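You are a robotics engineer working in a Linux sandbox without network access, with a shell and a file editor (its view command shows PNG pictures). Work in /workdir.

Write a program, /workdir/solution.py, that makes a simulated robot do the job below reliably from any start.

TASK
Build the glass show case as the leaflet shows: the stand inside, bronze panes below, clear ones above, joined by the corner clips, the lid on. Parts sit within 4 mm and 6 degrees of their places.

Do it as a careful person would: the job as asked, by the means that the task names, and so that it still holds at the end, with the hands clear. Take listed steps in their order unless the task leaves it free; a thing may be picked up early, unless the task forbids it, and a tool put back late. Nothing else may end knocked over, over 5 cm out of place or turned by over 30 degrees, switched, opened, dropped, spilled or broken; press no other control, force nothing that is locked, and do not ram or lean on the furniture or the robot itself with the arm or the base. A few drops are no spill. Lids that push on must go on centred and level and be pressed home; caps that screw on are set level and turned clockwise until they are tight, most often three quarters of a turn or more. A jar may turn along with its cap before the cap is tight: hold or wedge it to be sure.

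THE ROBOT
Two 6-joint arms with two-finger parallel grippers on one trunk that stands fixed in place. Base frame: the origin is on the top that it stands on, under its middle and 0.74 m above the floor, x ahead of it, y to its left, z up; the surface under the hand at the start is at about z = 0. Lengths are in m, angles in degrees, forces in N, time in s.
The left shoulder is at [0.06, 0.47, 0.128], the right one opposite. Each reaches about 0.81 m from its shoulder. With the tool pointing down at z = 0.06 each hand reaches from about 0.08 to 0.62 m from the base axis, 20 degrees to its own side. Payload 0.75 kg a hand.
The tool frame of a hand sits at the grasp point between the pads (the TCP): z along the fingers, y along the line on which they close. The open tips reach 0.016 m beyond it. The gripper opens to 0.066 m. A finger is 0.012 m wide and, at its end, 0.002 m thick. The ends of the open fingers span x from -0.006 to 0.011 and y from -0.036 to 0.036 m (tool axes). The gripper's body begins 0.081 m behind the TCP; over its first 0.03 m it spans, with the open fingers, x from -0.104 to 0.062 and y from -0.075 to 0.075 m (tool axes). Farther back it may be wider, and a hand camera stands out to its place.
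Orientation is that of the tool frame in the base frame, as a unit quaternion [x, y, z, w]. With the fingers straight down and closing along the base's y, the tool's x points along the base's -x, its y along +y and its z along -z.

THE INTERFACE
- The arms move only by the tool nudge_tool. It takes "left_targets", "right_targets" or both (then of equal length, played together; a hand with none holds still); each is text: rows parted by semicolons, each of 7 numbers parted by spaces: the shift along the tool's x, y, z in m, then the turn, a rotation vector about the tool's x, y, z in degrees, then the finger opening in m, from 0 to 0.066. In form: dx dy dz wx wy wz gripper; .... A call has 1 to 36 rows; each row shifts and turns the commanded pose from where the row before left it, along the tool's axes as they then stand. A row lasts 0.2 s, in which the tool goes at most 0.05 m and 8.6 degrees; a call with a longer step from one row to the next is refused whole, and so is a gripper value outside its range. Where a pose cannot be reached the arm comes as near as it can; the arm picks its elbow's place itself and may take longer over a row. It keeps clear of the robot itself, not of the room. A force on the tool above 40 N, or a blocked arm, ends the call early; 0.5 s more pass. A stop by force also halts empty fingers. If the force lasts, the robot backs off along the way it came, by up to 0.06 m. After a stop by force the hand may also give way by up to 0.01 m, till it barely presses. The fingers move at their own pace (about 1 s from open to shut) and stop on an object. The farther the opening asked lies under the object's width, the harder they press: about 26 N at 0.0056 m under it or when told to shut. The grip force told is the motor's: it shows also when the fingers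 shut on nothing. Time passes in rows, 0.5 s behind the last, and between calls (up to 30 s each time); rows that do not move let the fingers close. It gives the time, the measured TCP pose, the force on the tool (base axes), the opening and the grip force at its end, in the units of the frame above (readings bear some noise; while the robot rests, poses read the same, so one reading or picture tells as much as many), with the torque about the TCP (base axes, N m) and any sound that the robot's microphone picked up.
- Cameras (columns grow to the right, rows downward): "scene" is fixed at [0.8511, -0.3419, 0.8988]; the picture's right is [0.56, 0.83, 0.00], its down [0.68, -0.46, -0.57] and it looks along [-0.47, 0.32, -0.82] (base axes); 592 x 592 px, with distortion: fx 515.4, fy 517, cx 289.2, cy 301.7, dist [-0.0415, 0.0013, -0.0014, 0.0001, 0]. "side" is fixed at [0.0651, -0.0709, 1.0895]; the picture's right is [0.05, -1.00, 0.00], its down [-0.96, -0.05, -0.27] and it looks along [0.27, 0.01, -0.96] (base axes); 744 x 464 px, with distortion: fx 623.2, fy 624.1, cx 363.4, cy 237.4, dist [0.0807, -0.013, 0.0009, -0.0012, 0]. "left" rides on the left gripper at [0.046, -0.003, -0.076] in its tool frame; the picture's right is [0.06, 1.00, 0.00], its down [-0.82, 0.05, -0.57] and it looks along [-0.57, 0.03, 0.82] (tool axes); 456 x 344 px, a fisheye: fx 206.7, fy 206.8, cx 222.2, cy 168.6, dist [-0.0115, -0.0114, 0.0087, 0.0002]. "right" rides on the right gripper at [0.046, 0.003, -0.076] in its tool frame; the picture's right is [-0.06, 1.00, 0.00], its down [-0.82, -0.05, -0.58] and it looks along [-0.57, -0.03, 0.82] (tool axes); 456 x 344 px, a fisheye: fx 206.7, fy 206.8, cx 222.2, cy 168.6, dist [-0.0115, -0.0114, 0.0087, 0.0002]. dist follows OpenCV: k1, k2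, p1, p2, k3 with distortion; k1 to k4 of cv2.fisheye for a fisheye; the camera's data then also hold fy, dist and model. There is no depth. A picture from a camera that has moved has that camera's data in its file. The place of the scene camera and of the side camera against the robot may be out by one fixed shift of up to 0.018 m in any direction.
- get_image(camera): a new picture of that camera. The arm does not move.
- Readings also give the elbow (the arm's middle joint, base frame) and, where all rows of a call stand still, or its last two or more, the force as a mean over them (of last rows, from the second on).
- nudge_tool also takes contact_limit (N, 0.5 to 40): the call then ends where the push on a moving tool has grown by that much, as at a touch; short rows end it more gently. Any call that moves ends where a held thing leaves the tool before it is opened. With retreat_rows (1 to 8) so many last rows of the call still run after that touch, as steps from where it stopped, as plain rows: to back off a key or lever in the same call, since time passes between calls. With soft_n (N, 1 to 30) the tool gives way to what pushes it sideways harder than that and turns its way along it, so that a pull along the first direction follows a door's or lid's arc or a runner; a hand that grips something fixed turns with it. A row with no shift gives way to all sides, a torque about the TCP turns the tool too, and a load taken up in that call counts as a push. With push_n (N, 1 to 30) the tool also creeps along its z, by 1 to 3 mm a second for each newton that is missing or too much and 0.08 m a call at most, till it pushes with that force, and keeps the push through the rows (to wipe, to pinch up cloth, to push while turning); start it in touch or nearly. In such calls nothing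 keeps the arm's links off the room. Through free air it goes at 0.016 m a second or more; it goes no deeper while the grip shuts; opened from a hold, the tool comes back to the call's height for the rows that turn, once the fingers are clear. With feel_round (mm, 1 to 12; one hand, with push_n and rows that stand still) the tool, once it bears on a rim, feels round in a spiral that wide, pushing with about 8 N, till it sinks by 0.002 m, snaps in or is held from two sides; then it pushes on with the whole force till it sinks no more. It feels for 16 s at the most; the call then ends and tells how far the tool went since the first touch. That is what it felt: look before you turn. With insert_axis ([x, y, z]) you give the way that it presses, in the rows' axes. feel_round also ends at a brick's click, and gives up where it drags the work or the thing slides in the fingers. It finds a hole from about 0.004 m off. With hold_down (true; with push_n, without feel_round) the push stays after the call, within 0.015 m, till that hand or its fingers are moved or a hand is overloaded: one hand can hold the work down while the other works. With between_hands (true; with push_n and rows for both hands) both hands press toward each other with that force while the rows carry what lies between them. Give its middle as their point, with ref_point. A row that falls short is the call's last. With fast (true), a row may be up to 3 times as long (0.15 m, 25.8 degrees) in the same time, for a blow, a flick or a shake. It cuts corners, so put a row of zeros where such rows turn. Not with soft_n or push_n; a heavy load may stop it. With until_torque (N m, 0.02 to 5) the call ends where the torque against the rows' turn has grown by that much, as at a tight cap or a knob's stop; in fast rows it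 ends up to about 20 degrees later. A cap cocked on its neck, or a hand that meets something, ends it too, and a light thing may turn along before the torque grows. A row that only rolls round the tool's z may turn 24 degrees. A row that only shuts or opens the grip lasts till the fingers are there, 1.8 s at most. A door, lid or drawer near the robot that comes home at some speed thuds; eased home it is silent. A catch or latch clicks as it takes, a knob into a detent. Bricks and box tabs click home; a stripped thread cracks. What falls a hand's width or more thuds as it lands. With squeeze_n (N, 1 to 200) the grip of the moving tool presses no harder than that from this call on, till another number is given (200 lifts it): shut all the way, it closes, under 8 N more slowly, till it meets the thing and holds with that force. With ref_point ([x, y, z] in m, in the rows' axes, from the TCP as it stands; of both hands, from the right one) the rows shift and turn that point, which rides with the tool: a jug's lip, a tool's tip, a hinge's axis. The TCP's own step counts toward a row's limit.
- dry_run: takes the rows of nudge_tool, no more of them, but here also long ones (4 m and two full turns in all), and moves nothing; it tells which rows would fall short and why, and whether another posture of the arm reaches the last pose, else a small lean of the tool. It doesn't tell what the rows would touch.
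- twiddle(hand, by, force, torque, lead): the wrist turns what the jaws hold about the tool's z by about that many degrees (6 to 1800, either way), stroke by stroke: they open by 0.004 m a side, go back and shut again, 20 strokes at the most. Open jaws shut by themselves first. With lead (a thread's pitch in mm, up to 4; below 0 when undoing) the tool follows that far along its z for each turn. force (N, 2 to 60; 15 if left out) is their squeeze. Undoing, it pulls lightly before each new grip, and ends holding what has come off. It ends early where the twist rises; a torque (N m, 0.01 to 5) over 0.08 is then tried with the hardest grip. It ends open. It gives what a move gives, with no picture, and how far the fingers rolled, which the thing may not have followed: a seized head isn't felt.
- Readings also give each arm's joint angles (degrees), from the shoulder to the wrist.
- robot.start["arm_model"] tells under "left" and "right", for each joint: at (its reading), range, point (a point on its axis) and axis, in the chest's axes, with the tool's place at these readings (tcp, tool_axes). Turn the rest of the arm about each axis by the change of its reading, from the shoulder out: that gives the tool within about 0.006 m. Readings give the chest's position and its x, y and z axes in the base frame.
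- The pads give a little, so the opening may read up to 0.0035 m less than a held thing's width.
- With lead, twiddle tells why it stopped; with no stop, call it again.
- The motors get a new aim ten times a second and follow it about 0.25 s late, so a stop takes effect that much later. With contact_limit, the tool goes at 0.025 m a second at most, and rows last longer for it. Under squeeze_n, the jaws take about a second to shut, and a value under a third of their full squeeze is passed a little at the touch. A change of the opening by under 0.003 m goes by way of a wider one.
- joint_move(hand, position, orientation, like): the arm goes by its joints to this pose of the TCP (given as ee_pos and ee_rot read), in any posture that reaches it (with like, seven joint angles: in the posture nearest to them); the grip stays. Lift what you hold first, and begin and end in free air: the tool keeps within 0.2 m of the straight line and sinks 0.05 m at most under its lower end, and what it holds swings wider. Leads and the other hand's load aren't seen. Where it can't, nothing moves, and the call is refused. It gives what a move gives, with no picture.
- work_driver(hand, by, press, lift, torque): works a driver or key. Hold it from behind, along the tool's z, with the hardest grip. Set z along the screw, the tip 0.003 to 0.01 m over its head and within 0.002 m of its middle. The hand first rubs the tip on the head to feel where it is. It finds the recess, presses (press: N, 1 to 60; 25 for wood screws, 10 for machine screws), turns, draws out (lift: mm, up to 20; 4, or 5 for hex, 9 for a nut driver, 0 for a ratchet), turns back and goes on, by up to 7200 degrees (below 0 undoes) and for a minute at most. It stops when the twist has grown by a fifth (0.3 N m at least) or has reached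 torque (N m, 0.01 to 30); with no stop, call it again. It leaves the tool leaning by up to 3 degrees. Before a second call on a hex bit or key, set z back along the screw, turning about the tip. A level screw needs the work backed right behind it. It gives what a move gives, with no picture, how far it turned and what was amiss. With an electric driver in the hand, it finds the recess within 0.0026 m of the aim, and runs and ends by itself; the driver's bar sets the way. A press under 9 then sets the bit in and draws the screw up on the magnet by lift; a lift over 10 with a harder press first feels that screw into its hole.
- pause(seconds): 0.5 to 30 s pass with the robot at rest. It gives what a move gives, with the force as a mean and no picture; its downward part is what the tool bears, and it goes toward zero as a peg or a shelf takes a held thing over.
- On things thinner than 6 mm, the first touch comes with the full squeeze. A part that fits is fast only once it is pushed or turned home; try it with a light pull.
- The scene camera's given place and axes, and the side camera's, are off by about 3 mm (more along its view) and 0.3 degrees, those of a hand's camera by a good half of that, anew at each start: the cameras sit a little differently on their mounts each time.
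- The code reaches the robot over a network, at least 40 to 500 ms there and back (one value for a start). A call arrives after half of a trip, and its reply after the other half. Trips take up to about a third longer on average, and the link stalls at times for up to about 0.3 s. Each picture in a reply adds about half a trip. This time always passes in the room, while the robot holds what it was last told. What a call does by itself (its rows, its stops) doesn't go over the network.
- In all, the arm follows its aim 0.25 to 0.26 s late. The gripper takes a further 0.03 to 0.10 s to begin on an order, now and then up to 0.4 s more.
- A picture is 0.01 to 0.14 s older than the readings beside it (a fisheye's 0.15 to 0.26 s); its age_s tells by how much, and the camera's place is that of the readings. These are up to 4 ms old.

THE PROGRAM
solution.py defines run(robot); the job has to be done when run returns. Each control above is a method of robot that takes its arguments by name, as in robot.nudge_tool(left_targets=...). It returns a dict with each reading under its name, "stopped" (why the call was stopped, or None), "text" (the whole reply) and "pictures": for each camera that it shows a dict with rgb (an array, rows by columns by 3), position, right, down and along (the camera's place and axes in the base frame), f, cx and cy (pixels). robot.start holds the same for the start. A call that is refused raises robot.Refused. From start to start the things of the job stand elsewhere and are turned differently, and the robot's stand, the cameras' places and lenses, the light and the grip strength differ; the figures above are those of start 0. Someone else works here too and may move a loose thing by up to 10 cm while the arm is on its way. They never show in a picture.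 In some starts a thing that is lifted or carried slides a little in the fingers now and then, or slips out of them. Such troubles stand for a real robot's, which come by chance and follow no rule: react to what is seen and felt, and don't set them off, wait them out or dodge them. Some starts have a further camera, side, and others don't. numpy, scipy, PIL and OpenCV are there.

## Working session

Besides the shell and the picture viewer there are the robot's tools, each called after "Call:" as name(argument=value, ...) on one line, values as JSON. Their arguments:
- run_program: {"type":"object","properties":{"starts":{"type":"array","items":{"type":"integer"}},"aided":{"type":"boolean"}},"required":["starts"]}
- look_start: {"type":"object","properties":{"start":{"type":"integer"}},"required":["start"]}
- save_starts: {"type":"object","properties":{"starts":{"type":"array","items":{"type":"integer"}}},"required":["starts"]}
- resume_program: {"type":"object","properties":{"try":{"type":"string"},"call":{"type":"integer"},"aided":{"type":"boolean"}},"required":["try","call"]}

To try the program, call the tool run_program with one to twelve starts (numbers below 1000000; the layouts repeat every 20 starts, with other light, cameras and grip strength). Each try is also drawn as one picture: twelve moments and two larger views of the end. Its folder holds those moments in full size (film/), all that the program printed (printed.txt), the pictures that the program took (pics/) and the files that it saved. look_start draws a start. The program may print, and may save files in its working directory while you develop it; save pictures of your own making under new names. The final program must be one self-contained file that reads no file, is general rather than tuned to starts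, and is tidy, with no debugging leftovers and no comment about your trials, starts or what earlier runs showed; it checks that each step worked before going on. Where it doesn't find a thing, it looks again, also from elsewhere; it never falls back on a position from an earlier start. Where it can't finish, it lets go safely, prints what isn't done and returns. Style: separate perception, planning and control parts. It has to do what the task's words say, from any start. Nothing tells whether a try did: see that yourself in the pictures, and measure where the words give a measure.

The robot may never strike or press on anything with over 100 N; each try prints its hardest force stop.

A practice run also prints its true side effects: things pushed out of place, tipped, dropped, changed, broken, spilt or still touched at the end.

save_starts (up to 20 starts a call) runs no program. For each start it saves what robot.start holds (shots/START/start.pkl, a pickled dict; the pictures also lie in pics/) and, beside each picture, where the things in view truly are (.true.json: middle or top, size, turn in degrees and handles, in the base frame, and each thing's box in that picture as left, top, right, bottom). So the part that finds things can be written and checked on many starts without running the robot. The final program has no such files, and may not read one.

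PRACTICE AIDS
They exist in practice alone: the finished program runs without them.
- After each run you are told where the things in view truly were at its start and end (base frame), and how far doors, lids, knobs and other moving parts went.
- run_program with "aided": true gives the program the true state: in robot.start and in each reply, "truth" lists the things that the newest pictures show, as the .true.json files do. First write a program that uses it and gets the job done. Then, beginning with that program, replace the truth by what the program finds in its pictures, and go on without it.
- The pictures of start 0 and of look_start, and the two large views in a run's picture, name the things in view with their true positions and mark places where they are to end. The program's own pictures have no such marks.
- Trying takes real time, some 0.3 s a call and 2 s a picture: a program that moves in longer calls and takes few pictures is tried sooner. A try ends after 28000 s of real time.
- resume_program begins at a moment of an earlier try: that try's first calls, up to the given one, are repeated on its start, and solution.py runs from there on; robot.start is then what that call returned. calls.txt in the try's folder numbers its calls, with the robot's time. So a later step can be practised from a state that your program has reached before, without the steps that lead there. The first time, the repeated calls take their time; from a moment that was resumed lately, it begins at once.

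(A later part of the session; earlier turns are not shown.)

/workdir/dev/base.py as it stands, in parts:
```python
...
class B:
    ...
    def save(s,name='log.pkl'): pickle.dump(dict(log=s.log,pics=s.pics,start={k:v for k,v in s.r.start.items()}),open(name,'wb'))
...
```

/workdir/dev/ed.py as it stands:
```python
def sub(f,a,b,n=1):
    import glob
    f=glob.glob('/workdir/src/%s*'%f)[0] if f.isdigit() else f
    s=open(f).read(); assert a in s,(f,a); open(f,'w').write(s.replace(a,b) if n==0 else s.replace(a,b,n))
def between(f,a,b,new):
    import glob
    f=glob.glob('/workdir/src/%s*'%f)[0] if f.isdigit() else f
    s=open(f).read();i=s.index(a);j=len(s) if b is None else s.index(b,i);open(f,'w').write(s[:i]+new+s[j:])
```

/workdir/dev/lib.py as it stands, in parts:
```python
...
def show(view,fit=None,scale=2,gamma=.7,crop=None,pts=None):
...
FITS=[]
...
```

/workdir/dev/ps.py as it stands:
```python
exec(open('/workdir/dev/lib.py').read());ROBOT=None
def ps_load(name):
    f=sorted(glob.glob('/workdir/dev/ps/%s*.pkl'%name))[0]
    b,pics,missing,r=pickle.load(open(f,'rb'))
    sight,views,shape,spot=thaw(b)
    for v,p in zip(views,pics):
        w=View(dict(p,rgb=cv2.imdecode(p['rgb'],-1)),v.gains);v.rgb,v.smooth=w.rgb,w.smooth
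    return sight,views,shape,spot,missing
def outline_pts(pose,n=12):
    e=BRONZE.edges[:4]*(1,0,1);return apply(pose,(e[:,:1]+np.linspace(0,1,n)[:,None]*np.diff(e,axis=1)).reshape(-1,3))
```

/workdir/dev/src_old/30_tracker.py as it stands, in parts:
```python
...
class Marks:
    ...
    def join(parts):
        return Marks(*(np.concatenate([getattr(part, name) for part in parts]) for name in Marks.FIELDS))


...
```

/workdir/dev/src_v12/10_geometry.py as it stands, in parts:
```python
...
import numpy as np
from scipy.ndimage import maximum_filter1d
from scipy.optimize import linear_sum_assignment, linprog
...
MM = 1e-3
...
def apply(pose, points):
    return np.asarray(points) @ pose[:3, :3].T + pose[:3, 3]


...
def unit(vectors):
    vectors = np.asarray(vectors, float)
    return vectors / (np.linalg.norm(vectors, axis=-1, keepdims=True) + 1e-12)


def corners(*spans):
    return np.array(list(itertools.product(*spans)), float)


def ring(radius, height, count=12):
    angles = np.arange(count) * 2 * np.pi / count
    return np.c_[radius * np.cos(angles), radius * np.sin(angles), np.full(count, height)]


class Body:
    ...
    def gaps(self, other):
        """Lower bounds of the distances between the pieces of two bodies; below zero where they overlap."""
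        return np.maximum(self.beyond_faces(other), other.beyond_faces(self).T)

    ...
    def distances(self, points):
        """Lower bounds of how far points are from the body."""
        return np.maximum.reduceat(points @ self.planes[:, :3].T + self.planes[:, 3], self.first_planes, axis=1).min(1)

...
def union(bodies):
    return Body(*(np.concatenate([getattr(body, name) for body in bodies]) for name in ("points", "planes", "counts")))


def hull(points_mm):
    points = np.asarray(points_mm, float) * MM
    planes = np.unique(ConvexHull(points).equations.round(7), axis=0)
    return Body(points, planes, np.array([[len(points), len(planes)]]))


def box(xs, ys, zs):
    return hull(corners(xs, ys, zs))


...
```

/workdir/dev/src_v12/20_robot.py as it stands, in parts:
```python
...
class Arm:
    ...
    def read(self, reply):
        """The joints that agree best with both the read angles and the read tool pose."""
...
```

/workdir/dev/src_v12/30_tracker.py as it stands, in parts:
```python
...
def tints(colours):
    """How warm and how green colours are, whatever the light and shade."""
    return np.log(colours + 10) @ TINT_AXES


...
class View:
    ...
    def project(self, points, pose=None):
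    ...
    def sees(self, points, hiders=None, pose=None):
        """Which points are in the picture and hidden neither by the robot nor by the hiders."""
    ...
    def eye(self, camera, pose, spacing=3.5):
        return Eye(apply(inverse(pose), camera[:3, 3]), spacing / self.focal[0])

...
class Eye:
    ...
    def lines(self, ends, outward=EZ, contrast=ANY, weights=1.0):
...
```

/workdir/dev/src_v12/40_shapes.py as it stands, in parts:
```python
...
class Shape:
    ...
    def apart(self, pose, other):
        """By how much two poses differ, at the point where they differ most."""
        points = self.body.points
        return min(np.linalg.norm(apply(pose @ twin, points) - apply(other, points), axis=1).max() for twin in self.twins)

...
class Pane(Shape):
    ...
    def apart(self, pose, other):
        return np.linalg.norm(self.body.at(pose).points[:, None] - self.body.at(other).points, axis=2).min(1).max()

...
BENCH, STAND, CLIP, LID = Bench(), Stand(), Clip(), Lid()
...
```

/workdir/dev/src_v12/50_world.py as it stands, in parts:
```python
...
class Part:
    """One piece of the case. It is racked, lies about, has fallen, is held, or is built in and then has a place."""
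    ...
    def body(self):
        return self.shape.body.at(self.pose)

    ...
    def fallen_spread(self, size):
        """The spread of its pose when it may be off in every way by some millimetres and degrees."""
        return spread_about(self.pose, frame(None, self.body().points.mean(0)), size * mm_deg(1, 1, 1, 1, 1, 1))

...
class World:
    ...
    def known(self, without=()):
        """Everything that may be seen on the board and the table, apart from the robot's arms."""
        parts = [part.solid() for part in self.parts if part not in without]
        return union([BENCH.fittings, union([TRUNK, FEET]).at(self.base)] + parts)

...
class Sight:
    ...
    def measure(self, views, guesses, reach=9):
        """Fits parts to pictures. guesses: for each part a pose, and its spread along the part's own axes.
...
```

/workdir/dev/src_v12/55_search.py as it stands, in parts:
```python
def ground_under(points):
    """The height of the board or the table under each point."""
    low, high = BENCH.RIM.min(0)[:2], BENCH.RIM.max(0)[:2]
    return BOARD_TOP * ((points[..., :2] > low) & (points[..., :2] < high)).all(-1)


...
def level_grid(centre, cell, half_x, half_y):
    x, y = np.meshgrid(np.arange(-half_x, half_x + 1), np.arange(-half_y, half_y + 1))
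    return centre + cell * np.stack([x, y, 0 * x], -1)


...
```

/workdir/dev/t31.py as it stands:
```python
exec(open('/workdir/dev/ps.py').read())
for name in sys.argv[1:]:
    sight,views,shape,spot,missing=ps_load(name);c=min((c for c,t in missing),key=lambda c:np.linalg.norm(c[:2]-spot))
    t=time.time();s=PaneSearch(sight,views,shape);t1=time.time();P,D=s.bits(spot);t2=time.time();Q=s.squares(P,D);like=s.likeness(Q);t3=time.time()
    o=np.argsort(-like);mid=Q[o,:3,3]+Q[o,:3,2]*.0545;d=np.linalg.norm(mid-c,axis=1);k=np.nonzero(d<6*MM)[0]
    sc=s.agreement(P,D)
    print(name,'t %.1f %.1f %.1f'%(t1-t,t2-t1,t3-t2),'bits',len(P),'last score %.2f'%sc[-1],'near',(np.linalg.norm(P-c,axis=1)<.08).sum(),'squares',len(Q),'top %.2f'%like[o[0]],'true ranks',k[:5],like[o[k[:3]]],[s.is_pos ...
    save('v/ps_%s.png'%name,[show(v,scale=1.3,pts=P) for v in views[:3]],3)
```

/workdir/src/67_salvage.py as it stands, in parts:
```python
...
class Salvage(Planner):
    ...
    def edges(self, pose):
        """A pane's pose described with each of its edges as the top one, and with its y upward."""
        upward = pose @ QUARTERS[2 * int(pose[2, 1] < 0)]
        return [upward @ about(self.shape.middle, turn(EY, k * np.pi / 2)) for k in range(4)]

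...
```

View /workdir/v/ps_511_071.png

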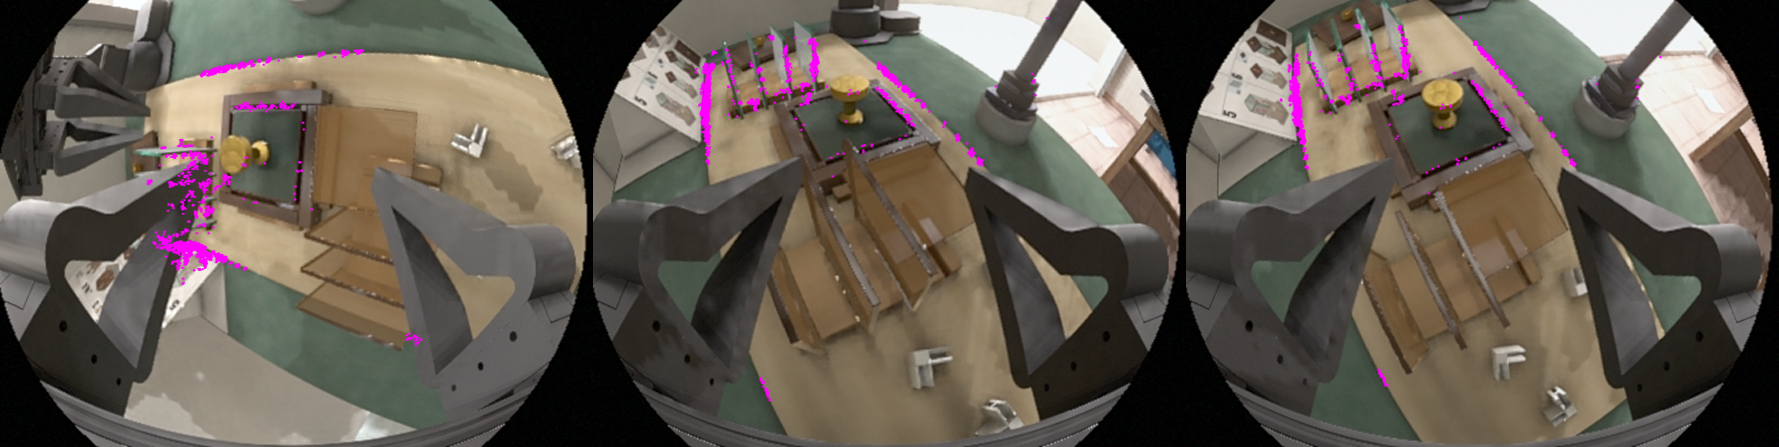

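```bash
cd /workdir; cat > src/57_fallen.py <<'E'
class Lines:
    """The edges in one picture: for each pixel, how plain an edge is there, and the plane through the eye in which it lies."""

    def __init__(self, view):
        self.view, logs = view, np.log(view.smooth + 10)
        dx, dy = (cv2.Sobel(logs, -1, *order) / 8 for order in ((1, 0), (0, 1)))
        doubled = cv2.GaussianBlur(np.dstack([(dx * dx - dy * dy).mean(-1), (2 * dx * dy).mean(-1)]), (0, 0), 1)
        strength, angle = np.linalg.norm(doubled, axis=-1), np.arctan2(doubled[..., 1], doubled[..., 0]) / 2
        pixels = np.stack(np.meshgrid(*map(np.arange, view.size)), -1)
        rays = view.rays(pixels)
        self.normals = unit(np.cross(rays, view.rays(pixels + np.dstack([-np.sin(angle), np.cos(angle)]))))
        self.seen = np.array([view.sees(view.pose[:3, 3] + 0.2 * row) for row in rays])
        self.weights = self.seen * strength / (strength + 0.015 ** 2 + 0.25 * maximum_filter(strength, 5))

    def cells(self, points):
        return tuple(np.moveaxis(np.clip(np.rint(self.view.project(points)), 0, self.view.size - 1).astype(int), -1, 0)[::-1])

    def at(self, points):
        cells = self.cells(points)
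        return self.seen[cells], self.weights[cells], self.normals[cells]

    def wins(self, points, scores):
        """Which points score about the best of all on their line of sight."""
        cells, best = self.cells(points), np.zeros(self.seen.shape)
        np.maximum.at(best, cells, scores)
        return self.seen[cells] & (scores > maximum_filter(best, 3)[cells] - 0.04)


class PaneSearch:
    """Looks for a fallen pane, however it lies: finds bits of edges on which the pictures agree, and lays squares through them."""

    CELL, RANGE, SIDE = 2.8 * MM, 0.22, 109 * MM
    CORE = box((-50, 50), (-0.1, 0.1), (4.5, 104.5))
    FACE = corners(np.linspace(-54, 54, 19), [0], np.linspace(0.5, 108.5, 19)) * MM
    CONVINCING = 0.38

    def __init__(self, sight, views, shape):
        self.sight, self.views, self.shape = sight, views, shape
        self.lines, self.known = [Lines(view) for view in views], union([BENCH.ground, sight.world.known()])
        self.taken = union([BENCH.ground, BENCH.fittings] + [hull(part.body().points / MM) for part in sight.world.parts])

    def agreement(self, points, directions=0):
        """The share of the pictures that show edges through points, in these directions or in any."""
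        total, count = 0, 1
        for seen, weights, normals in (lines.at(points) for lines in self.lines):
            total, count = total + weights * np.exp(-((normals * directions).sum(-1) / 0.12) ** 2), count + seen
        return total / count

    def bits(self, spot):
        """The plainest bits of edges about a spot that belong to nothing known, as points and directions."""
        half, found = int(self.RANGE / self.CELL), []
        for height in np.arange(MM, 0.16, self.CELL):
            points = level_grid(np.r_[spot, height], self.CELL, half, half).reshape(-1, 3)
            points = points[(self.agreement(points) > 0.27) & (height > ground_under(points) - 2 * MM)]
            normals = [lines.at(points)[2] for lines in self.lines]
            directions = unit([np.cross(one, other) for one, other in itertools.combinations(normals, 2)])
            directions = directions[self.agreement(points, directions).argmax(0), np.arange(len(points))]
            scores = self.agreement(points + np.linspace(-8, 8, 5)[:, None, None] * MM * directions, directions).mean(0)
            found.append(np.c_[points, directions, scores][scores > 0.2])
        found = np.concatenate(found)
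        found = found[sum(lines.wins(found[:, :3], found[:, 6]) for lines in self.lines) > 1]
        found = found[self.known.distances(found[:, :3]) > 2 * MM]
        found = found[np.argsort(-found[:, 6])]
        firsts = np.sort(np.unique(np.floor(found[:, :3] / (6 * MM)), axis=0, return_index=True)[1])[:2000]
        return found[firsts, :3], found[firsts, 3:6]

    def squares(self, points, directions):
        """The poses of the panes that have two of the bits on neighbouring sides."""
        one, other = np.nonzero(np.triu(np.abs(directions @ directions.T) < 0.1))
        normals = unit(np.cross(directions[one], directions[other]))
        axes = np.stack([directions[one], normals, np.cross(directions[one], normals)], -1)
        steps = np.einsum("ni,nij->nj", points[other] - points[one], axes)
        good = (np.abs(steps[:, 1]) < 3 * MM) & (np.abs(np.abs(steps[:, ::2]) - 0.06) < 0.052).all(1)
        axes, steps, poses = axes[good], steps[good], np.tile(np.eye(4), (good.sum(), 1, 1))
        poses[:, :3, 3] = points[one[good]] + axes[..., 0] * (steps[:, :1] - np.sign(steps[:, :1]) * self.SIDE / 2)
        poses[:, :3, :3] = axes * np.c_[np.ones(len(axes)), np.sign(steps[:, [2, 2]])][:, None]
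        return poses

    def likeness(self, poses):
        """How plainly the pictures show all four sides of panes."""
        ends = self.shape.edges[:4] * (1, 0, 1)
        marks = ends[:, :1] + np.linspace(0.08, 0.92, 8)[:, None] * np.diff(ends, axis=1)
        points = np.einsum("nij,smj->nsmi", poses[:, :3, :3], marks) + poses[:, None, None, :3, 3]
        return np.sqrt(self.agreement(points, unit(points[:, :, -1:] - points[:, :, :1])).mean(-1)).mean(-1)

    def is_possible(self, pose, allowance=0.0):
        """Whether a pane could lie so: on something but not in it, and not just where a known pane is."""
        twin = any(self.shape.apart(pose, other.pose) < 20 * MM for other in self.sight.world.parts if isinstance(other.shape, Pane))
        return not twin and -3 * MM - allowance < self.CORE.at(pose).gaps(self.taken).min() < 12 * MM

    def is_steady(self, pose, allowance=0.0):
        """Whether what it touches holds it up on all sides of its middle."""
        points = apply(pose, self.FACE)
        touching = points[self.taken.distances(points) < 6 * MM + allowance] - points.mean(0)
        surrounded = len(touching) and (touching @ ring(1, 0, 24).T).max(0).min() > -3 * MM
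        return bool(surrounded and (abs(pose[2, 1]) > 0.5 or np.ptp(touching[:, 2]) > 20 * MM))

    def best(self, spot):
        """The likeliest pane about a spot with its support; or None."""
        poses, parts = self.squares(*self.bits(spot)), []
        for pose in poses[np.argsort(-self.likeness(poses))[:3000]]:
            if len(parts) < 10 and all(self.shape.apart(pose, other.pose) > 8 * MM for other in parts) and self.is_possible(pose, 4 * MM):
                parts.append(Part(self.shape, pose))
        findings = [(self.sight.measure(self.views, {part: (part.pose, part.fallen_spread(3))}, 10)[part], part) for part in parts]
        for found, part in sorted(findings, key=lambda pair: -pair[0].support):
            if found.support > self.CONVINCING and self.is_possible(found.pose):
                part.pose, part.fallen = found.pose, True
                return part, found.support
        return None, 0


E
head -20 src/10_geometry.py | grep -n import; sed -i 's/from scipy.ndimage import maximum_filter1d/from scipy.ndimage import maximum_filter, maximum_filter1d/' src/10_geometry.py; grep -n "ndimage" src/*.py
sed -i 's/\[s.is_possible(Q\[o\[j\]\]) for j in k\[:5\]\]/[int(s.is_possible(Q[o[j]],.004))+2*s.is_steady(Q[o[j]],.004) for j in k[:5]]/' dev/t31.py
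(python3 dev/t31.py 503_070 505_082 507_394 507_489 514_215 &  python3 dev/t31.py 511_071 509_330 524_198 515_074 503_335; wait)
```

```text
6:import collections
7:import contextlib
8:import functools
9:import itertools
11:import cv2
12:import numpy as np
13:from scipy.ndimage import maximum_filter1d
14:from scipy.optimize import linear_sum_assignment, linprog
15:from scipy.sparse.csgraph import dijkstra
16:from scipy.spatial import ConvexHull
17:from scipy.spatial.transform import Rotation
src/10_geometry.py:13:from scipy.ndimage import maximum_filter, maximum_filter1d
503_070 t 2.2 9.3 0.1 bits 2000 last score 0.52 near 50 squares 1503 top 0.60 true ranks [] [] []
505_082 t 1.8 8.5 0.1 bits 2000 last score 0.45 near 71 squares 1138 top 0.64 true ranks [] [] []
507_394 t 2.0 10.4 0.1 bits 2000 last score 0.45 near 76 squares 1219 top 0.66 true ranks [] [] []
507_489 t 1.6 9.1 0.2 bits 2000 last score 0.44 near 156 squares 3140 top 0.63 true ranks [ 0  2  6 13 14] [0.63 0.62 0.61] [3, 3, 3, 3, 3]
514_215 t 2.0 8.7 0.2 bits 2000 last score 0.46 near 65 squares 1268 top 0.61 true ranks [33 57 62 64 82] [0.52 0.5  0.49] [3, 3, 3, 2, 3]
511_071 t 2.4 11.5 0.1 bits 2000 last score 0.53 near 17 squares 469 top 0.63 true ranks [] [] []
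509_330 t 2.2 10.8 0.2 bits 2000 last score 0.52 near 171 squares 3464 top 0.61 true ranks [ 4 10 15 17 20] [0.61 0.61 0.6 ] [3, 3, 3, 3, 3]
524_198 t 2.0 9.7 0.3 bits 2000 last score 0.49 near 215 squares 5602 top 0.62 true ranks [ 7 12 22 31 48] [0.62 0.61 0.61] [2, 2, 2, 2, 2]
515_074 t 1.8 9.6 0.1 bits 2000 last score 0.51 near 53 squares 666 top 0.63 true ranks [] [] []
503_335 t 2.1 8.6 0.1 bits 2000 last score 0.51 near 25 squares 845 top 0.63 true ranks [] [] []
```

View /workdir/v/ps_507_394.png

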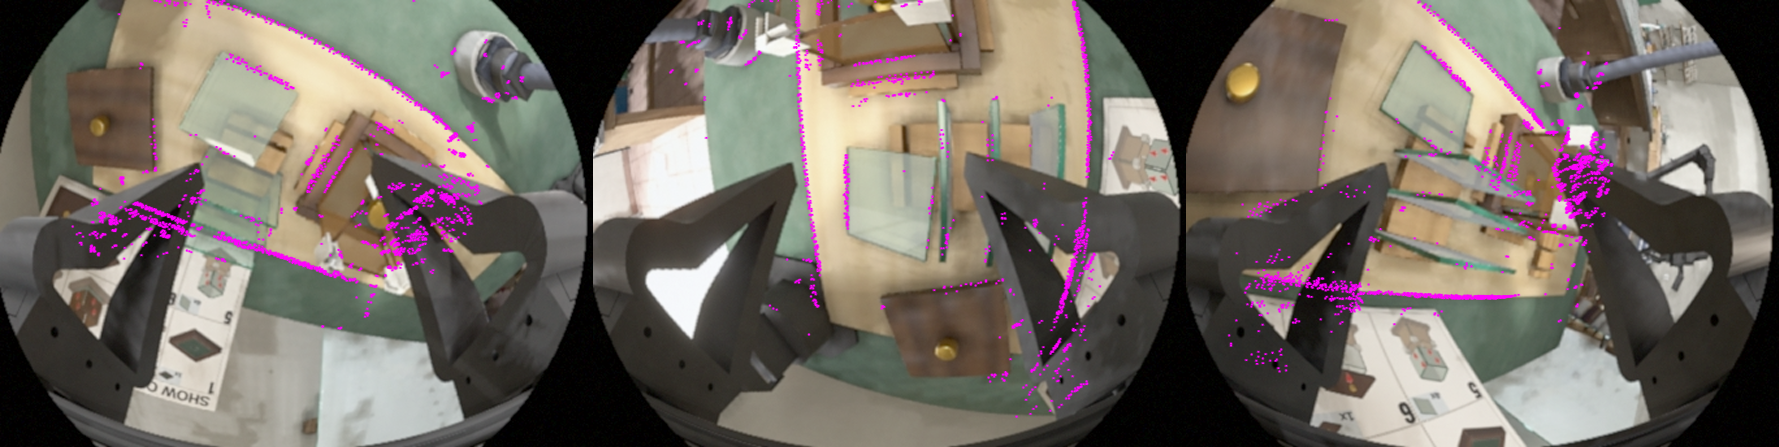

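View /workdir/v/ps_511_071.png

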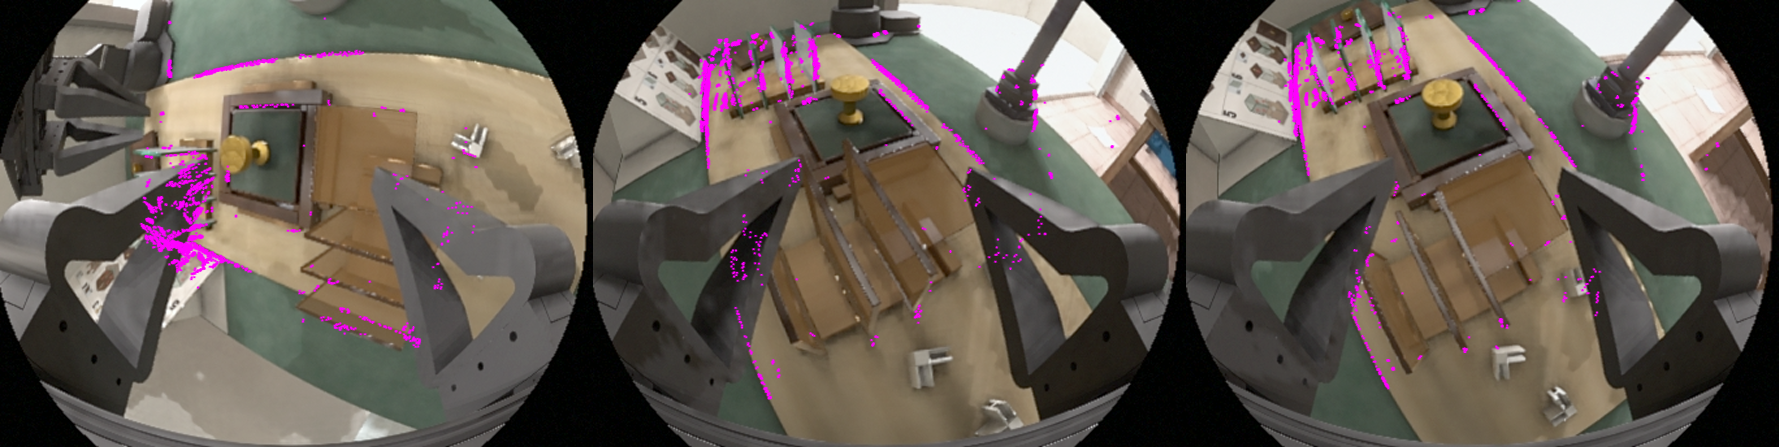

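```bash
cd /workdir; python3 -c "
import cv2;print(cv2.__version__, hasattr(cv2,'createLineSegmentDetector'))"
cat > dev/t32.py <<'E'
exec(open('/workdir/dev/ps.py').read())
sight,views,shape,spot,missing=ps_load(sys.argv[1]);out=[]
for v in views[:3]:
    logs=np.log(v.smooth+10);ims=[80*(logs.mean(-1)-2.3),128+150*(logs[...,0]-logs[...,2]-.3),128+250*(logs[...,1]-logs[...,0])]
    img=show(v,scale=1.3)
    for im,col in zip(ims,((255,0,0),(0,0,255),(255,0,255))):
        S=cv2.createLineSegmentDetector(scale=1,quant=0.8).detect(im.clip(0,255).astype(np.uint8))[0].reshape(-1,2,2)
        S=S[np.linalg.norm(S[:,0]-S[:,1],axis=1)>12];S=S[v.sees(v.pose[:3,3]+.2*v.rays(S.mean(1)))];print(len(S),end=' ')
        for a,b in S: cv2.line(img,tuple(((a+.5)*1.3-.5).round().astype(int).tolist()),tuple(((b+.5)*1.3-.5).round().astype(int).tolist()),col,1)
    out.append(img)
save('v/lsd_%s.png'%sys.argv[1],out,3)
E
python3 dev/t32.py 511_071; python3 dev/t32.py 507_394
```

```text
4.12.0 True
174 123 93 195 149 140 197 152 142 164 118 115 187 122 114 192 137 127 
```

View /workdir/v/lsd_511_071.png

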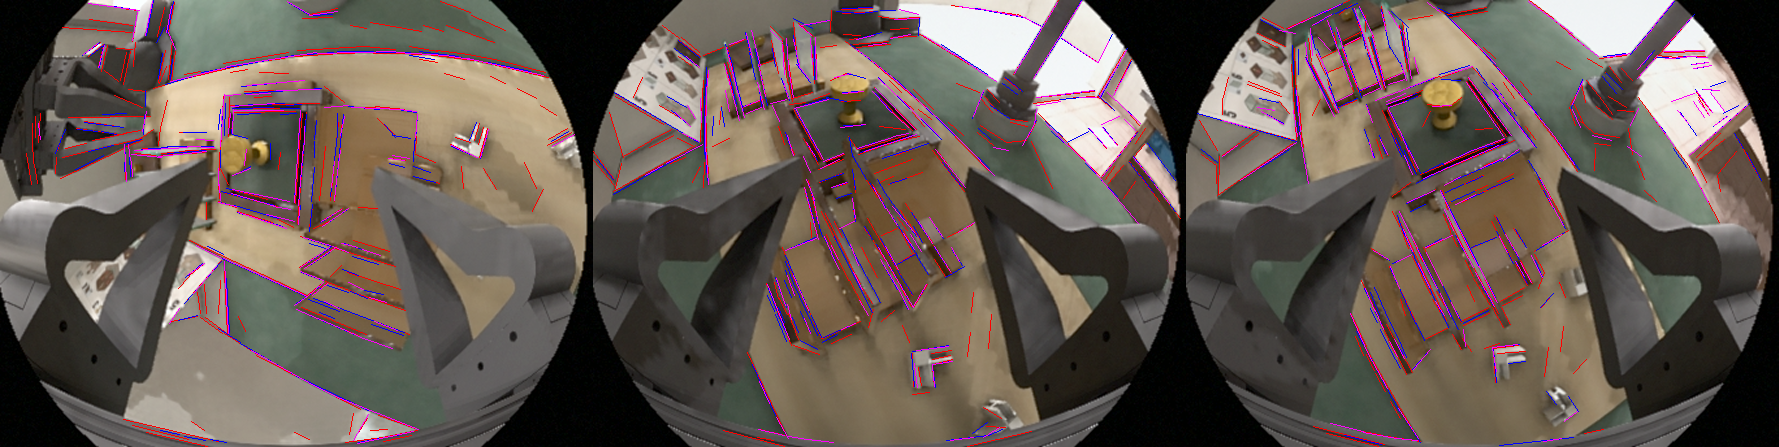

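```bash
cd /workdir; python3 - <<'E'
exec(open('dev/ed.py').read())
between('57','class Lines:','class PaneSearch:','''class Lines:
    """The edges in one picture: for each pixel how plain an edge is there and the plane through the eye in which it lies,
    and for each straight stretch the lines of sight through its ends."""

    def __init__(self, view, tint):
        self.view, self.eye, logs = view, view.pose[:3, 3], np.log(view.smooth + 10)
        dx, dy = (cv2.Sobel(logs, -1, *order) / 8 for order in ((1, 0), (0, 1)))
        doubled = cv2.GaussianBlur(np.dstack([(dx * dx - dy * dy).mean(-1), (2 * dx * dy).mean(-1)]), (0, 0), 1.2)
        strength, angle = np.linalg.norm(doubled, axis=-1), np.arctan2(doubled[..., 1], doubled[..., 0]) / 2
        pixels = np.stack(np.meshgrid(*map(np.arange, view.size)), -1)
        rays = view.rays(pixels)
        self.normals = unit(np.cross(rays, view.rays(pixels + np.dstack([-np.sin(angle), np.cos(angle)]))))
        self.seen = np.array([view.sees(self.eye + 0.2 * row) for row in rays])
        self.weights = self.seen * strength / (strength + 0.015 ** 2)
        layers = 80 * (logs.mean(-1) - 2.3), 180 * np.linalg.norm(tints(view.smooth) - tint, axis=-1)
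        found = [cv2.createLineSegmentDetector(scale=1, quant=0.8).detect(layer.clip(0, 255).astype(np.uint8))[0] for layer in layers]
        ends = np.concatenate([np.reshape([] if each is None else each, (-1, 2, 2)) for each in found])
        ends = view.rays(ends[np.linalg.norm(ends[:, 0] - ends[:, 1], axis=1) > 12])
        self.stretches = ends[view.sees(self.eye + 0.2 * ends.mean(1))]
        self.planes = unit(np.cross(self.stretches[:, 0], self.stretches[:, 1]))

    def at(self, points):
        columns, rows = np.moveaxis(np.clip(np.rint(self.view.project(points)), 0, self.view.size - 1).astype(int), -1, 0)
        return self.seen[rows, columns], self.weights[rows, columns], self.normals[rows, columns]

    def cut_by(self, other):
        """For each pair of stretches in two pictures, where the ends of this one lie if both show the same edge."""
        depths = (other.planes @ (other.eye - self.eye))[:, None] / (np.einsum("aei,bi->abe", self.stretches, other.planes) + 1e-9)
        return self.eye + depths.clip(0, 2)[..., None] * self.stretches[:, None]

    def match(self, other):
        """The ends of all the edges in space that could make a stretch in both pictures."""
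        crossing = np.cross(self.planes[:, None], other.planes)
        here, there, directions = self.cut_by(other), other.cut_by(self).swapaxes(0, 1), unit(crossing)
        one, two = (np.sort(np.einsum("abei,abi->abe", ends, directions), -1) for ends in (here, there))
        shared = np.stack([np.maximum(one, two)[..., 0], np.minimum(one, two)[..., 1]], -1)
        good = (np.diff(shared)[..., 0] > 14 * MM) & (np.maximum(np.diff(one), np.diff(two))[..., 0] < 0.125)
        good &= np.linalg.norm(crossing, axis=-1) > 0.15
        here, directions = here[good, 0], directions[good]
        return here[:, None] + (shared[good] - (here * directions).sum(1, keepdims=True))[..., None] * directions[:, None]


''')
sub('57','self.lines, self.known = [Lines(view) for view in views], union([BENCH.ground, sight.world.known()])','self.lines, self.known = [Lines(view, shape.rim_contrast[:2]) for view in views], sight.world.known()')
between('57','    def agreement(','    def squares(','''    def agreement(self, ends):
        """How plainly the pictures show edges between pairs of points."""
        points = ends[..., :1, :] + np.linspace(0.08, 0.92, 8)[:, None] * np.diff(ends, axis=-2)
        directions, total, count = unit(np.diff(ends, axis=-2)), 0, 0
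        for seen, weights, normals in (lines.at(points) for lines in self.lines):
            total, count = total + weights * np.exp(-((normals * directions).sum(-1) / 0.15) ** 2), count + seen
        return (total / (0.5 * count + 0.5 * len(self.lines))).mean(-1)

    def bits(self, spot):
        """The plainest edges about a spot that belong to nothing known, as middles and directions."""
        ends = np.concatenate([one.match(other) for one, other in itertools.combinations(self.lines, 2)])
        heights = ends[..., 2] - ground_under(ends)
        ends = ends[((np.linalg.norm(ends[..., :2] - spot, axis=-1) < self.RANGE) & (heights > -3 * MM) & (heights < 0.25)).all(1)]
        ends = ends[self.known.distances(ends.mean(1)) > 2 * MM]
        lengths = np.linalg.norm(ends[:, 1] - ends[:, 0], axis=1)
        ends = ends[np.argsort(-self.agreement(ends) * lengths ** 0.3)]
        firsts = np.sort(np.unique(np.floor(ends.mean(1) / (5 * MM)), axis=0, return_index=True)[1])[:2500]
        return ends[firsts].mean(1), unit(ends[firsts, 1] - ends[firsts, 0])

''')
between('57','        ends = self.shape.edges[:4]','    def is_possible(','''        ends = np.einsum("nij,sej->nsei", poses[:, :3, :3], self.shape.edges[:4] * (1, 0, 1)) + poses[:, None, None, :3, 3]
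        return np.sqrt(self.agreement(ends)).mean(-1)

''')
sub('57','CELL, RANGE, SIDE = 2.8 * MM, 0.22, 109 * MM','RANGE, SIDE = 0.28, 109 * MM')
sub('10','maximum_filter, maximum_filter1d','maximum_filter1d')
E
cat > dev/t31.py <<'E'
exec(open('/workdir/dev/ps.py').read())
for name in sys.argv[1:]:
    sight,views,shape,spot,missing=ps_load(name);c=min((c for c,t in missing),key=lambda c:np.linalg.norm(c[:2]-spot))
    t=time.time();s=PaneSearch(sight,views,shape);t1=time.time();P,D=s.bits(spot);t2=time.time();Q=s.squares(P,D);like=s.likeness(Q);t3=time.time()
    o=np.argsort(-like)[:3000];mid=Q[o,:3,3]+Q[o,:3,2]*.0545;d=np.linalg.norm(mid-c,axis=1);k=np.nonzero(d<6*MM)[0]
    ok=np.array([s.is_possible(Q[j],.004) and s.is_steady(Q[j],.004) for j in o[:(k[:1].sum()+1)]])
    print(name,'t %.1f %.1f %.1f'%(t1-t,t2-t1,t3-t2),'bits',len(P),'near',(np.linalg.norm(P-c,axis=1)<.08).sum(),'squares',len(Q),'top %.2f'%like[o[0]],'true ranks',k[:5],like[o[k[:3]]],[int(s.is_possible(Q[o[j]],.004))+2*s.is_steady(Q[o[j]],.004) for j in k[:5]],'before',ok[:-1].sum())
    save('v/ps_%s.png'%name,[show(v,scale=1.3,pts=P) for v in views[:3]],3)
E
(python3 dev/t31.py 503_070 505_082 507_394 507_489 514_215 &  python3 dev/t31.py 511_071 509_330 524_198 515_074 503_335; wait)
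```

```text
511_071 t 2.9 1.7 0.5 bits 2500 near 192 squares 6119 top 0.83 true ranks [1239 1257 1279 1317 1328] [0.72 0.72 0.72] [3, 3, 3, 3, 3] before 31
509_330 t 2.6 1.9 1.3 bits 2500 near 463 squares 21351 top 0.83 true ranks [ 1  2 10 11 12] [0.83 0.83 0.82] [3, 3, 3, 3, 3] before 0
524_198 t 2.7 1.9 1.1 bits 2500 near 433 squares 17683 top 0.81 true ranks [0 1 2 3 4] [0.81 0.8  0.8 ] [2, 2, 2, 2, 2] before 0
515_074 t 2.3 1.6 0.3 bits 2500 near 401 squares 5967 top 0.83 true ranks [220 277 393 469 522] [0.78 0.77 0.76] [2, 2, 2, 2, 2] before 0
503_335 t 2.0 1.5 0.4 bits 2500 near 400 squares 6131 top 0.79 true ranks [22 30 36 38 39] [0.76 0.76 0.76] [3, 1, 1, 3, 3] before 0
503_070 t 2.8 2.0 0.6 bits 2500 near 239 squares 8564 top 0.84 true ranks [2227 2315 2507 2733 2814] [0.66 0.66 0.66] [3, 3, 3, 3, 3] before 273
505_082 t 2.8 1.3 1.1 bits 2500 near 371 squares 20481 top 0.79 true ranks [17 23 34 45 46] [0.77 0.76 0.76] [3, 3, 3, 3, 3] before 0
507_394 t 2.7 1.7 0.8 bits 2500 near 229 squares 13687 top 0.86 true ranks [145 195 199 208 219] [0.83 0.83 0.83] [3, 3, 3, 3, 3] before 0
507_489 t 2.6 1.3 0.7 bits 2500 near 416 squares 13014 top 0.81 true ranks [2 5 6 8 9] [0.81 0.81 0.81] [3, 3, 3, 3, 3] before 2
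514_215 t 2.4 1.4 1.0 bits 2500 near 514 squares 17844 top 0.77 true ranks [ 82  83  88 104 112] [0.74 0.74 0.74] [2, 3, 3, 2, 2] before 3
```

```bash
cd /workdir; cat > dev/t33.py <<'E'
exec(open('/workdir/dev/ps.py').read())
names=[os.path.basename(f)[:-4] for f in sorted(glob.glob('dev/ps/*.pkl'))][int(sys.argv[1])::2]
out=[]
for name in names:
    sight,views,shape,spot,missing=ps_load(name);t=time.time()
    s=PaneSearch(sight,views,shape);Q=s.squares(*s.bits(spot));like=s.likeness(Q);o=np.argsort(-like);Q=Q[o];like=like[o]
    mid=Q[:,:3,3]+Q[:,:3,2]*.0545
    k=np.sort(np.unique(np.floor(np.c_[mid/(4*MM),np.abs(Q[:,:3,1])/.08]),axis=0,return_index=True)[1])[:3000]
    parts=[];C=[]
    for j in k:
        pose=Q[j]
        if all(shape.apart(pose,p.pose)>8*MM for p in parts) and s.is_possible(pose,8*MM) and s.is_steady(pose,4*MM):
            p=Part(shape,pose);parts.append(p);f=sight.measure(views,{p:(pose,p.fallen_spread(3))},10)[p];F=FITS[-1]
            c=apply(f.pose,shape.middle);err=min([np.linalg.norm(c-m) for m,_ in missing]+[1])
            hit=(F.strengths*np.exp(-.5*(F.misses/.9)**2)).max(1,initial=0)
            pts=np.concatenate([q.points for q in F.probes]);own=np.concatenate([[i]*len(q.points) for i,q in enumerate(F.probes)])
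            C.append(dict(like=like[j],pose=f.pose,sup=f.support,n=f.count,err=err,gap=s.CORE.at(f.pose).gaps(s.taken).min(),steady=s.is_steady(f.pose),
               twin=min([shape.apart(f.pose,q.pose) for q in sight.world.parts if isinstance(q.shape,Pane)]),hit=hit,pts=pts,own=own,dist=s.known.distances(apply(f.pose,pts)) if len(pts) else pts[:,0]))
            if len(parts)==10: break
    near=min([np.linalg.norm(m[:2]-spot) for m,_ in missing]+[1]);out.append((name,near,missing,C))
    print(name,'%.0f %.0fs'%(near/MM,time.time()-t),' '.join('%s%.2f/%d'%('*' if c['err']<6*MM else '',c['sup'],c['n']) for c in C),flush=True)
    pickle.dump(out,open('dev/t33_%s.pkl'%sys.argv[1],'wb'))
E
(python3 dev/t33.py 0 > dev/t33_0.txt 2>&1 &  python3 dev/t33.py 1 > dev/t33_1.txt 2>&1 &) ; sleep 100; cat dev/t33_?.txt | sort; cat src/60_planning.py
```

```text
503_070_1 108 7s 0.33/152 0.47/186 0.31/85 0.32/82 0.43/68 0.36/241 0.36/261 0.48/90 0.49/189 0.37/249
503_085_1 310 7s 0.14/244 0.13/254 0.20/229 0.38/184 0.31/163 0.41/161 0.14/227 0.36/175 0.19/243 0.13/224
503_105_1 455 7s 0.18/111 0.30/144 0.38/84 0.18/154 0.24/152 0.21/171 0.28/177 0.12/15 0.21/216 0.32/63
503_128_1 297 6s 0.45/241 0.23/221 0.37/176 0.55/161 0.29/223 0.19/199 0.37/177 0.35/167 0.32/190 0.37/183
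503_140_1 342 7s 0.13/208 0.47/129 0.25/187 0.31/157 0.45/128 0.27/219 0.29/142 0.26/179 0.22/169 0.14/207
503_152_1 235 7s *0.71/118 *0.70/119 *0.71/117 *0.69/124 *0.65/106 *0.67/124 *0.71/118 0.19/222 0.24/134 0.38/118
503_239_1 30 6s 0.52/173 *0.61/182 *0.61/182 *0.61/182 *0.61/181 0.41/210 0.36/168 0.38/176 0.38/159 0.33/190
503_298_1 1 6s *0.54/159 0.47/132 0.44/132 0.77/123 *0.50/168 0.29/176 0.32/150 0.32/150 0.31/143 0.31/148
503_323_1 50 4s *0.44/237 *0.44/250 0.33/180 0.33/179 0.33/182 0.38/143 0.31/229 0.25/119 0.16/212 0.29/246
503_335_1 45 6s *0.41/239 *0.41/224 0.28/62 *0.41/225 *0.41/235 *0.39/239 0.42/163 *0.41/226 *0.42/229 0.40/98
503_355_1 204 6s 0.50/140 0.50/197 *0.56/120 0.50/140 0.50/141 *0.57/113 0.50/190 0.18/148 0.50/141 0.19/182
503_367_1 223 8s 0.47/140 0.41/171 0.44/131 0.30/109 0.26/150 0.22/135 0.21/158 0.38/173 0.17/224 0.22/168
503_390_1 362 7s 0.21/220 0.28/184 0.21/219 0.31/155 0.33/131 0.31/179 0.40/200 0.22/221 0.31/182 0.17/211
503_402_1 465 7s 0.28/132 0.48/101 0.22/152 0.22/223 0.20/175 0.37/218 0.44/83 0.26/219 0.36/232 0.22/222
503_414_1 310 6s 0.41/165 0.54/242 0.45/189 0.49/228 0.50/225 0.43/172 0.35/122 0.42/112 0.42/171 0.37/146
503_438_1 200 6s 0.33/102 0.33/102 0.17/188 0.40/160 0.22/144 0.45/216 0.25/168 0.32/144 0.20/169 0.30/149
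503_460_1 278 5s 0.17/239 0.19/237 0.26/180 0.30/162 0.19/246 0.22/252 0.15/208 0.39/183 0.34/233 0.36/197
503_475_1 330 2s 
503_497_1 239 5s 0.46/122 0.53/129 0.33/121 0.30/116 0.38/130 0.38/124 0.30/148 0.39/147 0.29/153 0.35/172
503_565_1 115 6s *0.51/170 0.53/151 *0.50/164 *0.51/166 0.32/242 0.32/242 *0.49/162 *0.52/166 0.29/236 0.48/157
503_589_1 76 6s *0.64/246 *0.63/235 *0.63/247 *0.63/246 *0.63/234 *0.64/246 0.46/174 *0.63/235 *0.63/234 *0.63/235
505_082_1 103 7s *0.73/229 0.37/121 0.33/126 0.39/125 0.31/165 *0.73/229 0.33/142 0.34/131 0.36/137 0.31/151
505_094_1 186 7s 0.43/172 0.41/186 0.42/156 0.36/123 0.40/159 0.34/144 0.42/173 0.39/143 0.37/133 0.42/157
507_394_1 73 7s *0.65/241 *0.65/242 *0.65/242 *0.65/242 *0.65/241 *0.64/250 *0.65/225 *0.65/241 *0.65/233 0.72/139
507_407_1 137 5s *0.60/193 *0.60/194 *0.60/194 *0.60/193 *0.60/194 *0.60/184 *0.60/194 *0.60/193 0.39/194 *0.60/194
507_422_1 199 7s 0.75/149 0.74/149 *0.72/106 *0.72/107 0.44/199 0.74/161 0.30/142 0.43/191 0.48/139 0.35/207
507_434_1 288 7s 0.70/107 0.40/155 0.46/92 0.19/155 0.70/107 0.35/157 0.57/86 *0.68/92 0.21/166 0.18/158
507_457_1 19 6s *0.57/294 *0.47/300 *0.57/279 *0.57/289 *0.57/294 *0.57/288 *0.57/294 *0.57/292 *0.57/295 *0.47/299
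507_473_1 186 6s *0.62/164 0.26/146 *0.62/164 *0.62/164 *0.65/148 0.59/139 0.23/197 0.31/199 0.65/150 0.19/139
507_489_1 2 7s *0.60/244 *0.52/281 *0.60/244 *0.52/282 *0.52/281 *0.52/282 *0.52/282 *0.52/282 *0.52/281 *0.52/281
507_511_1 212 6s 0.31/192 0.24/79 *0.59/137 0.27/239 0.16/149 *0.58/137 *0.58/140 0.17/146 *0.51/139 *0.58/139
# ======================================================================================
# Planning: postures and routes
# ======================================================================================

JOINT_TRAVEL = np.array([0.45, 0.45, 0.35, 0.2, 0.25, 0.12])
EASY_LOW, EASY_HIGH = np.radians([-150, -95, 27, -160, 16, -166]), np.radians([150, 65, 165, 160, 119, 166])


def posture(hand, tool):
    """The joints for a tool pose, if they keep clear of the arm's limits and singularities; else None."""
    joints = hand.model.solve(tool)
    return joints if joints is not None and (joints > EASY_LOW).all() and (joints < EASY_HIGH).all() else None


def travel(one, other):
    return np.linalg.norm((one - other) * JOINT_TRAVEL, axis=-1)


class Room:
    """The free space for one hand, at one finger opening and with one load, among fixed obstacles."""

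    MARGIN = 16 * MM
    ALLOWANCE = np.array([0, 4, 0, 4, 4, 4, 4, 4, 6, 6, 6]) * MM

    def __init__(self, hand, obstacles, width, load=None):
        self.hand, self.obstacles, self.width, self.load = hand, obstacles, width, load

    def gaps(self, joints):
        """The distances of the arm's and the load's pieces from the obstacles and from the arm itself."""
        links = self.hand.model.links(joints)
        limbs = union([TURRET.at(links[0])] + [limb.at(links[index]) for index, limb in LIMBS])
        gaps = [outline(links, self.width).gaps(self.obstacles) - self.ALLOWANCE[:, None], FRONT.at(links[6]).gaps(limbs) + 12 * MM]
        if self.load is not None:
            gaps.append(self.load.at(links[6]).gaps(union([self.obstacles, limbs])))
        return np.concatenate([gap.ravel() for gap in gaps])

    def clearance(self, joints):
        return self.gaps(joints).min()

    def route(self, start, goal):
        """Joint waypoints from start to goal, by way of a lazily checked road map; None if there is no way."""
        ends = np.minimum(self.gaps(start), self.gaps(goal))
        needed = np.minimum(self.MARGIN, ends - 0.25 * np.abs(ends) - 0.5 * MM)
        downs = np.array([self.hand.arm.tool(joints)[2, :3] for joints in (start, goal)])
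        sway = np.arccos(np.clip(downs[0] @ downs[1], -1, 1)) + 50 * DEG

        def free(joints):
            down = self.hand.arm.tool(joints)[2, :3]
            steady = self.load is None or np.arccos(np.clip(downs @ down, -1, 1)).sum() < sway
            return steady and (self.gaps(joints) > needed).all()

        @functools.lru_cache(maxsize=None)
        def passable(one, other):
            count = int(travel(nodes[one], nodes[other]) / 0.012) + 2
            shares = sorted(range(1, count), key=lambda k: -(k & -k))
            return all(free(nodes[one] + (nodes[other] - nodes[one]) * share / count) for share in shares)

        nodes, tools = [start, goal], [self.hand.model.tool(start + share * (goal - start)) for share in (0, 1, 0.5, 0.25, 0.75)]
        straight = [nudged(tools[0], share * offset(*tools[:2])) for share in (0.2, 0.4, 0.6, 0.8)]
        for batch in ((), self.waypoints(tools), self.waypoints(straight), self.strays(start, goal)):
            nodes += [joints for joints in batch if joints is not None and free(joints)]
            path = shortest_path(travel(np.array(nodes)[:, None], np.array(nodes)) + 0.05, passable)
            if path is not None:
                return [nodes[index] for index in path[1:]]
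        return None

    def drawn_back(self, tool, rise, pull):
        """A tool pose, but higher and nearer to the shoulder."""
        inward = unit((apply(self.hand.model.base(), self.hand.arm.shoulder) - tool[:3, 3]) * (1, 1, 0))
        return shift(*(rise * EZ + pull * inward)) @ tool

    def waypoints(self, tools):
        for tool, rise, pull in itertools.product(tools, (0, 0.04, 0.09, 0.15, 0.23), (0, 0.06, 0.14, 0.24)):
            if rise + pull > 0:
                yield posture(self.hand, self.drawn_back(tool, rise, pull))

    def strays(self, start, goal):
        random = np.random.default_rng(0)
        for _ in range(260):
            shares = np.clip(random.uniform(-0.4, 1.4) + random.normal(0, (0, 0, 0, 0.2, 0.2, 0.5)), 0, 1)
            size = random.uniform(0.1, 1)
            tool = self.drawn_back(self.hand.model.tool(start + shares * (goal - start)), *size * random.uniform((0, -0.05), (0.3, 0.25)))
            yield posture(self.hand, nudged(tool, size * random.normal(0, mm_deg(60, 60, 10, 12, 12, 20))))


def shortest_path(lengths, passable):
    """The nodes from node 0 to node 1; edges are only checked once they lie on the shortest way."""
    while True:
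        before = dijkstra(lengths, indices=1, return_predecessors=True)[1]
        if before[0] < 0:
            return None
        path = [0]
        while path[-1] != 1:
            path.append(before[path[-1]])
        blocked = next((edge for edge in zip(path, path[1:]) if not passable(*sorted(edge))), None)
        if blocked is None:
            return path
        lengths[blocked] = lengths[blocked[::-1]] = 0


def tool_looking(eye, target, roll):
    """The tool pose whose camera lies at eye and sees the target just beyond the fingertips."""
    along = unit(target - eye)
    side = unit(np.cross(along, EZ + 0.01 * EX))
    rotation = np.c_[np.cross(side, along), side, along] @ rot(EZ, roll) @ rot(EY, 17 * DEG)
    return frame(rotation, eye) @ shift(-0.0465, 0, 0.0764)


def vantages(hand, room, target, distances, elevations, turns=16):
    """Free postures from which the hand's camera looks at the target, each with the effort of going there."""
    for distance, elevation, k in itertools.product(distances, elevations, range(turns)):
        eye = target + distance * rot(EZ, 2 * np.pi * k / turns) @ rot(EY, -elevation * DEG) @ EX
        postures = (posture(hand, tool_looking(eye, target, roll * DEG)) for roll in (0, 90, 180, 270))
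        efforts = [(travel(joints, hand.joints) + 0.12 * awkwardness(joints), joints) for joints in postures if joints is not None]
        yield from itertools.islice((way for way in cheapest_first(efforts) if room.clearance(way[1]) > room.MARGIN), 1)


def cheapest_first(ways):
    return sorted(ways, key=lambda way: way[0])
```

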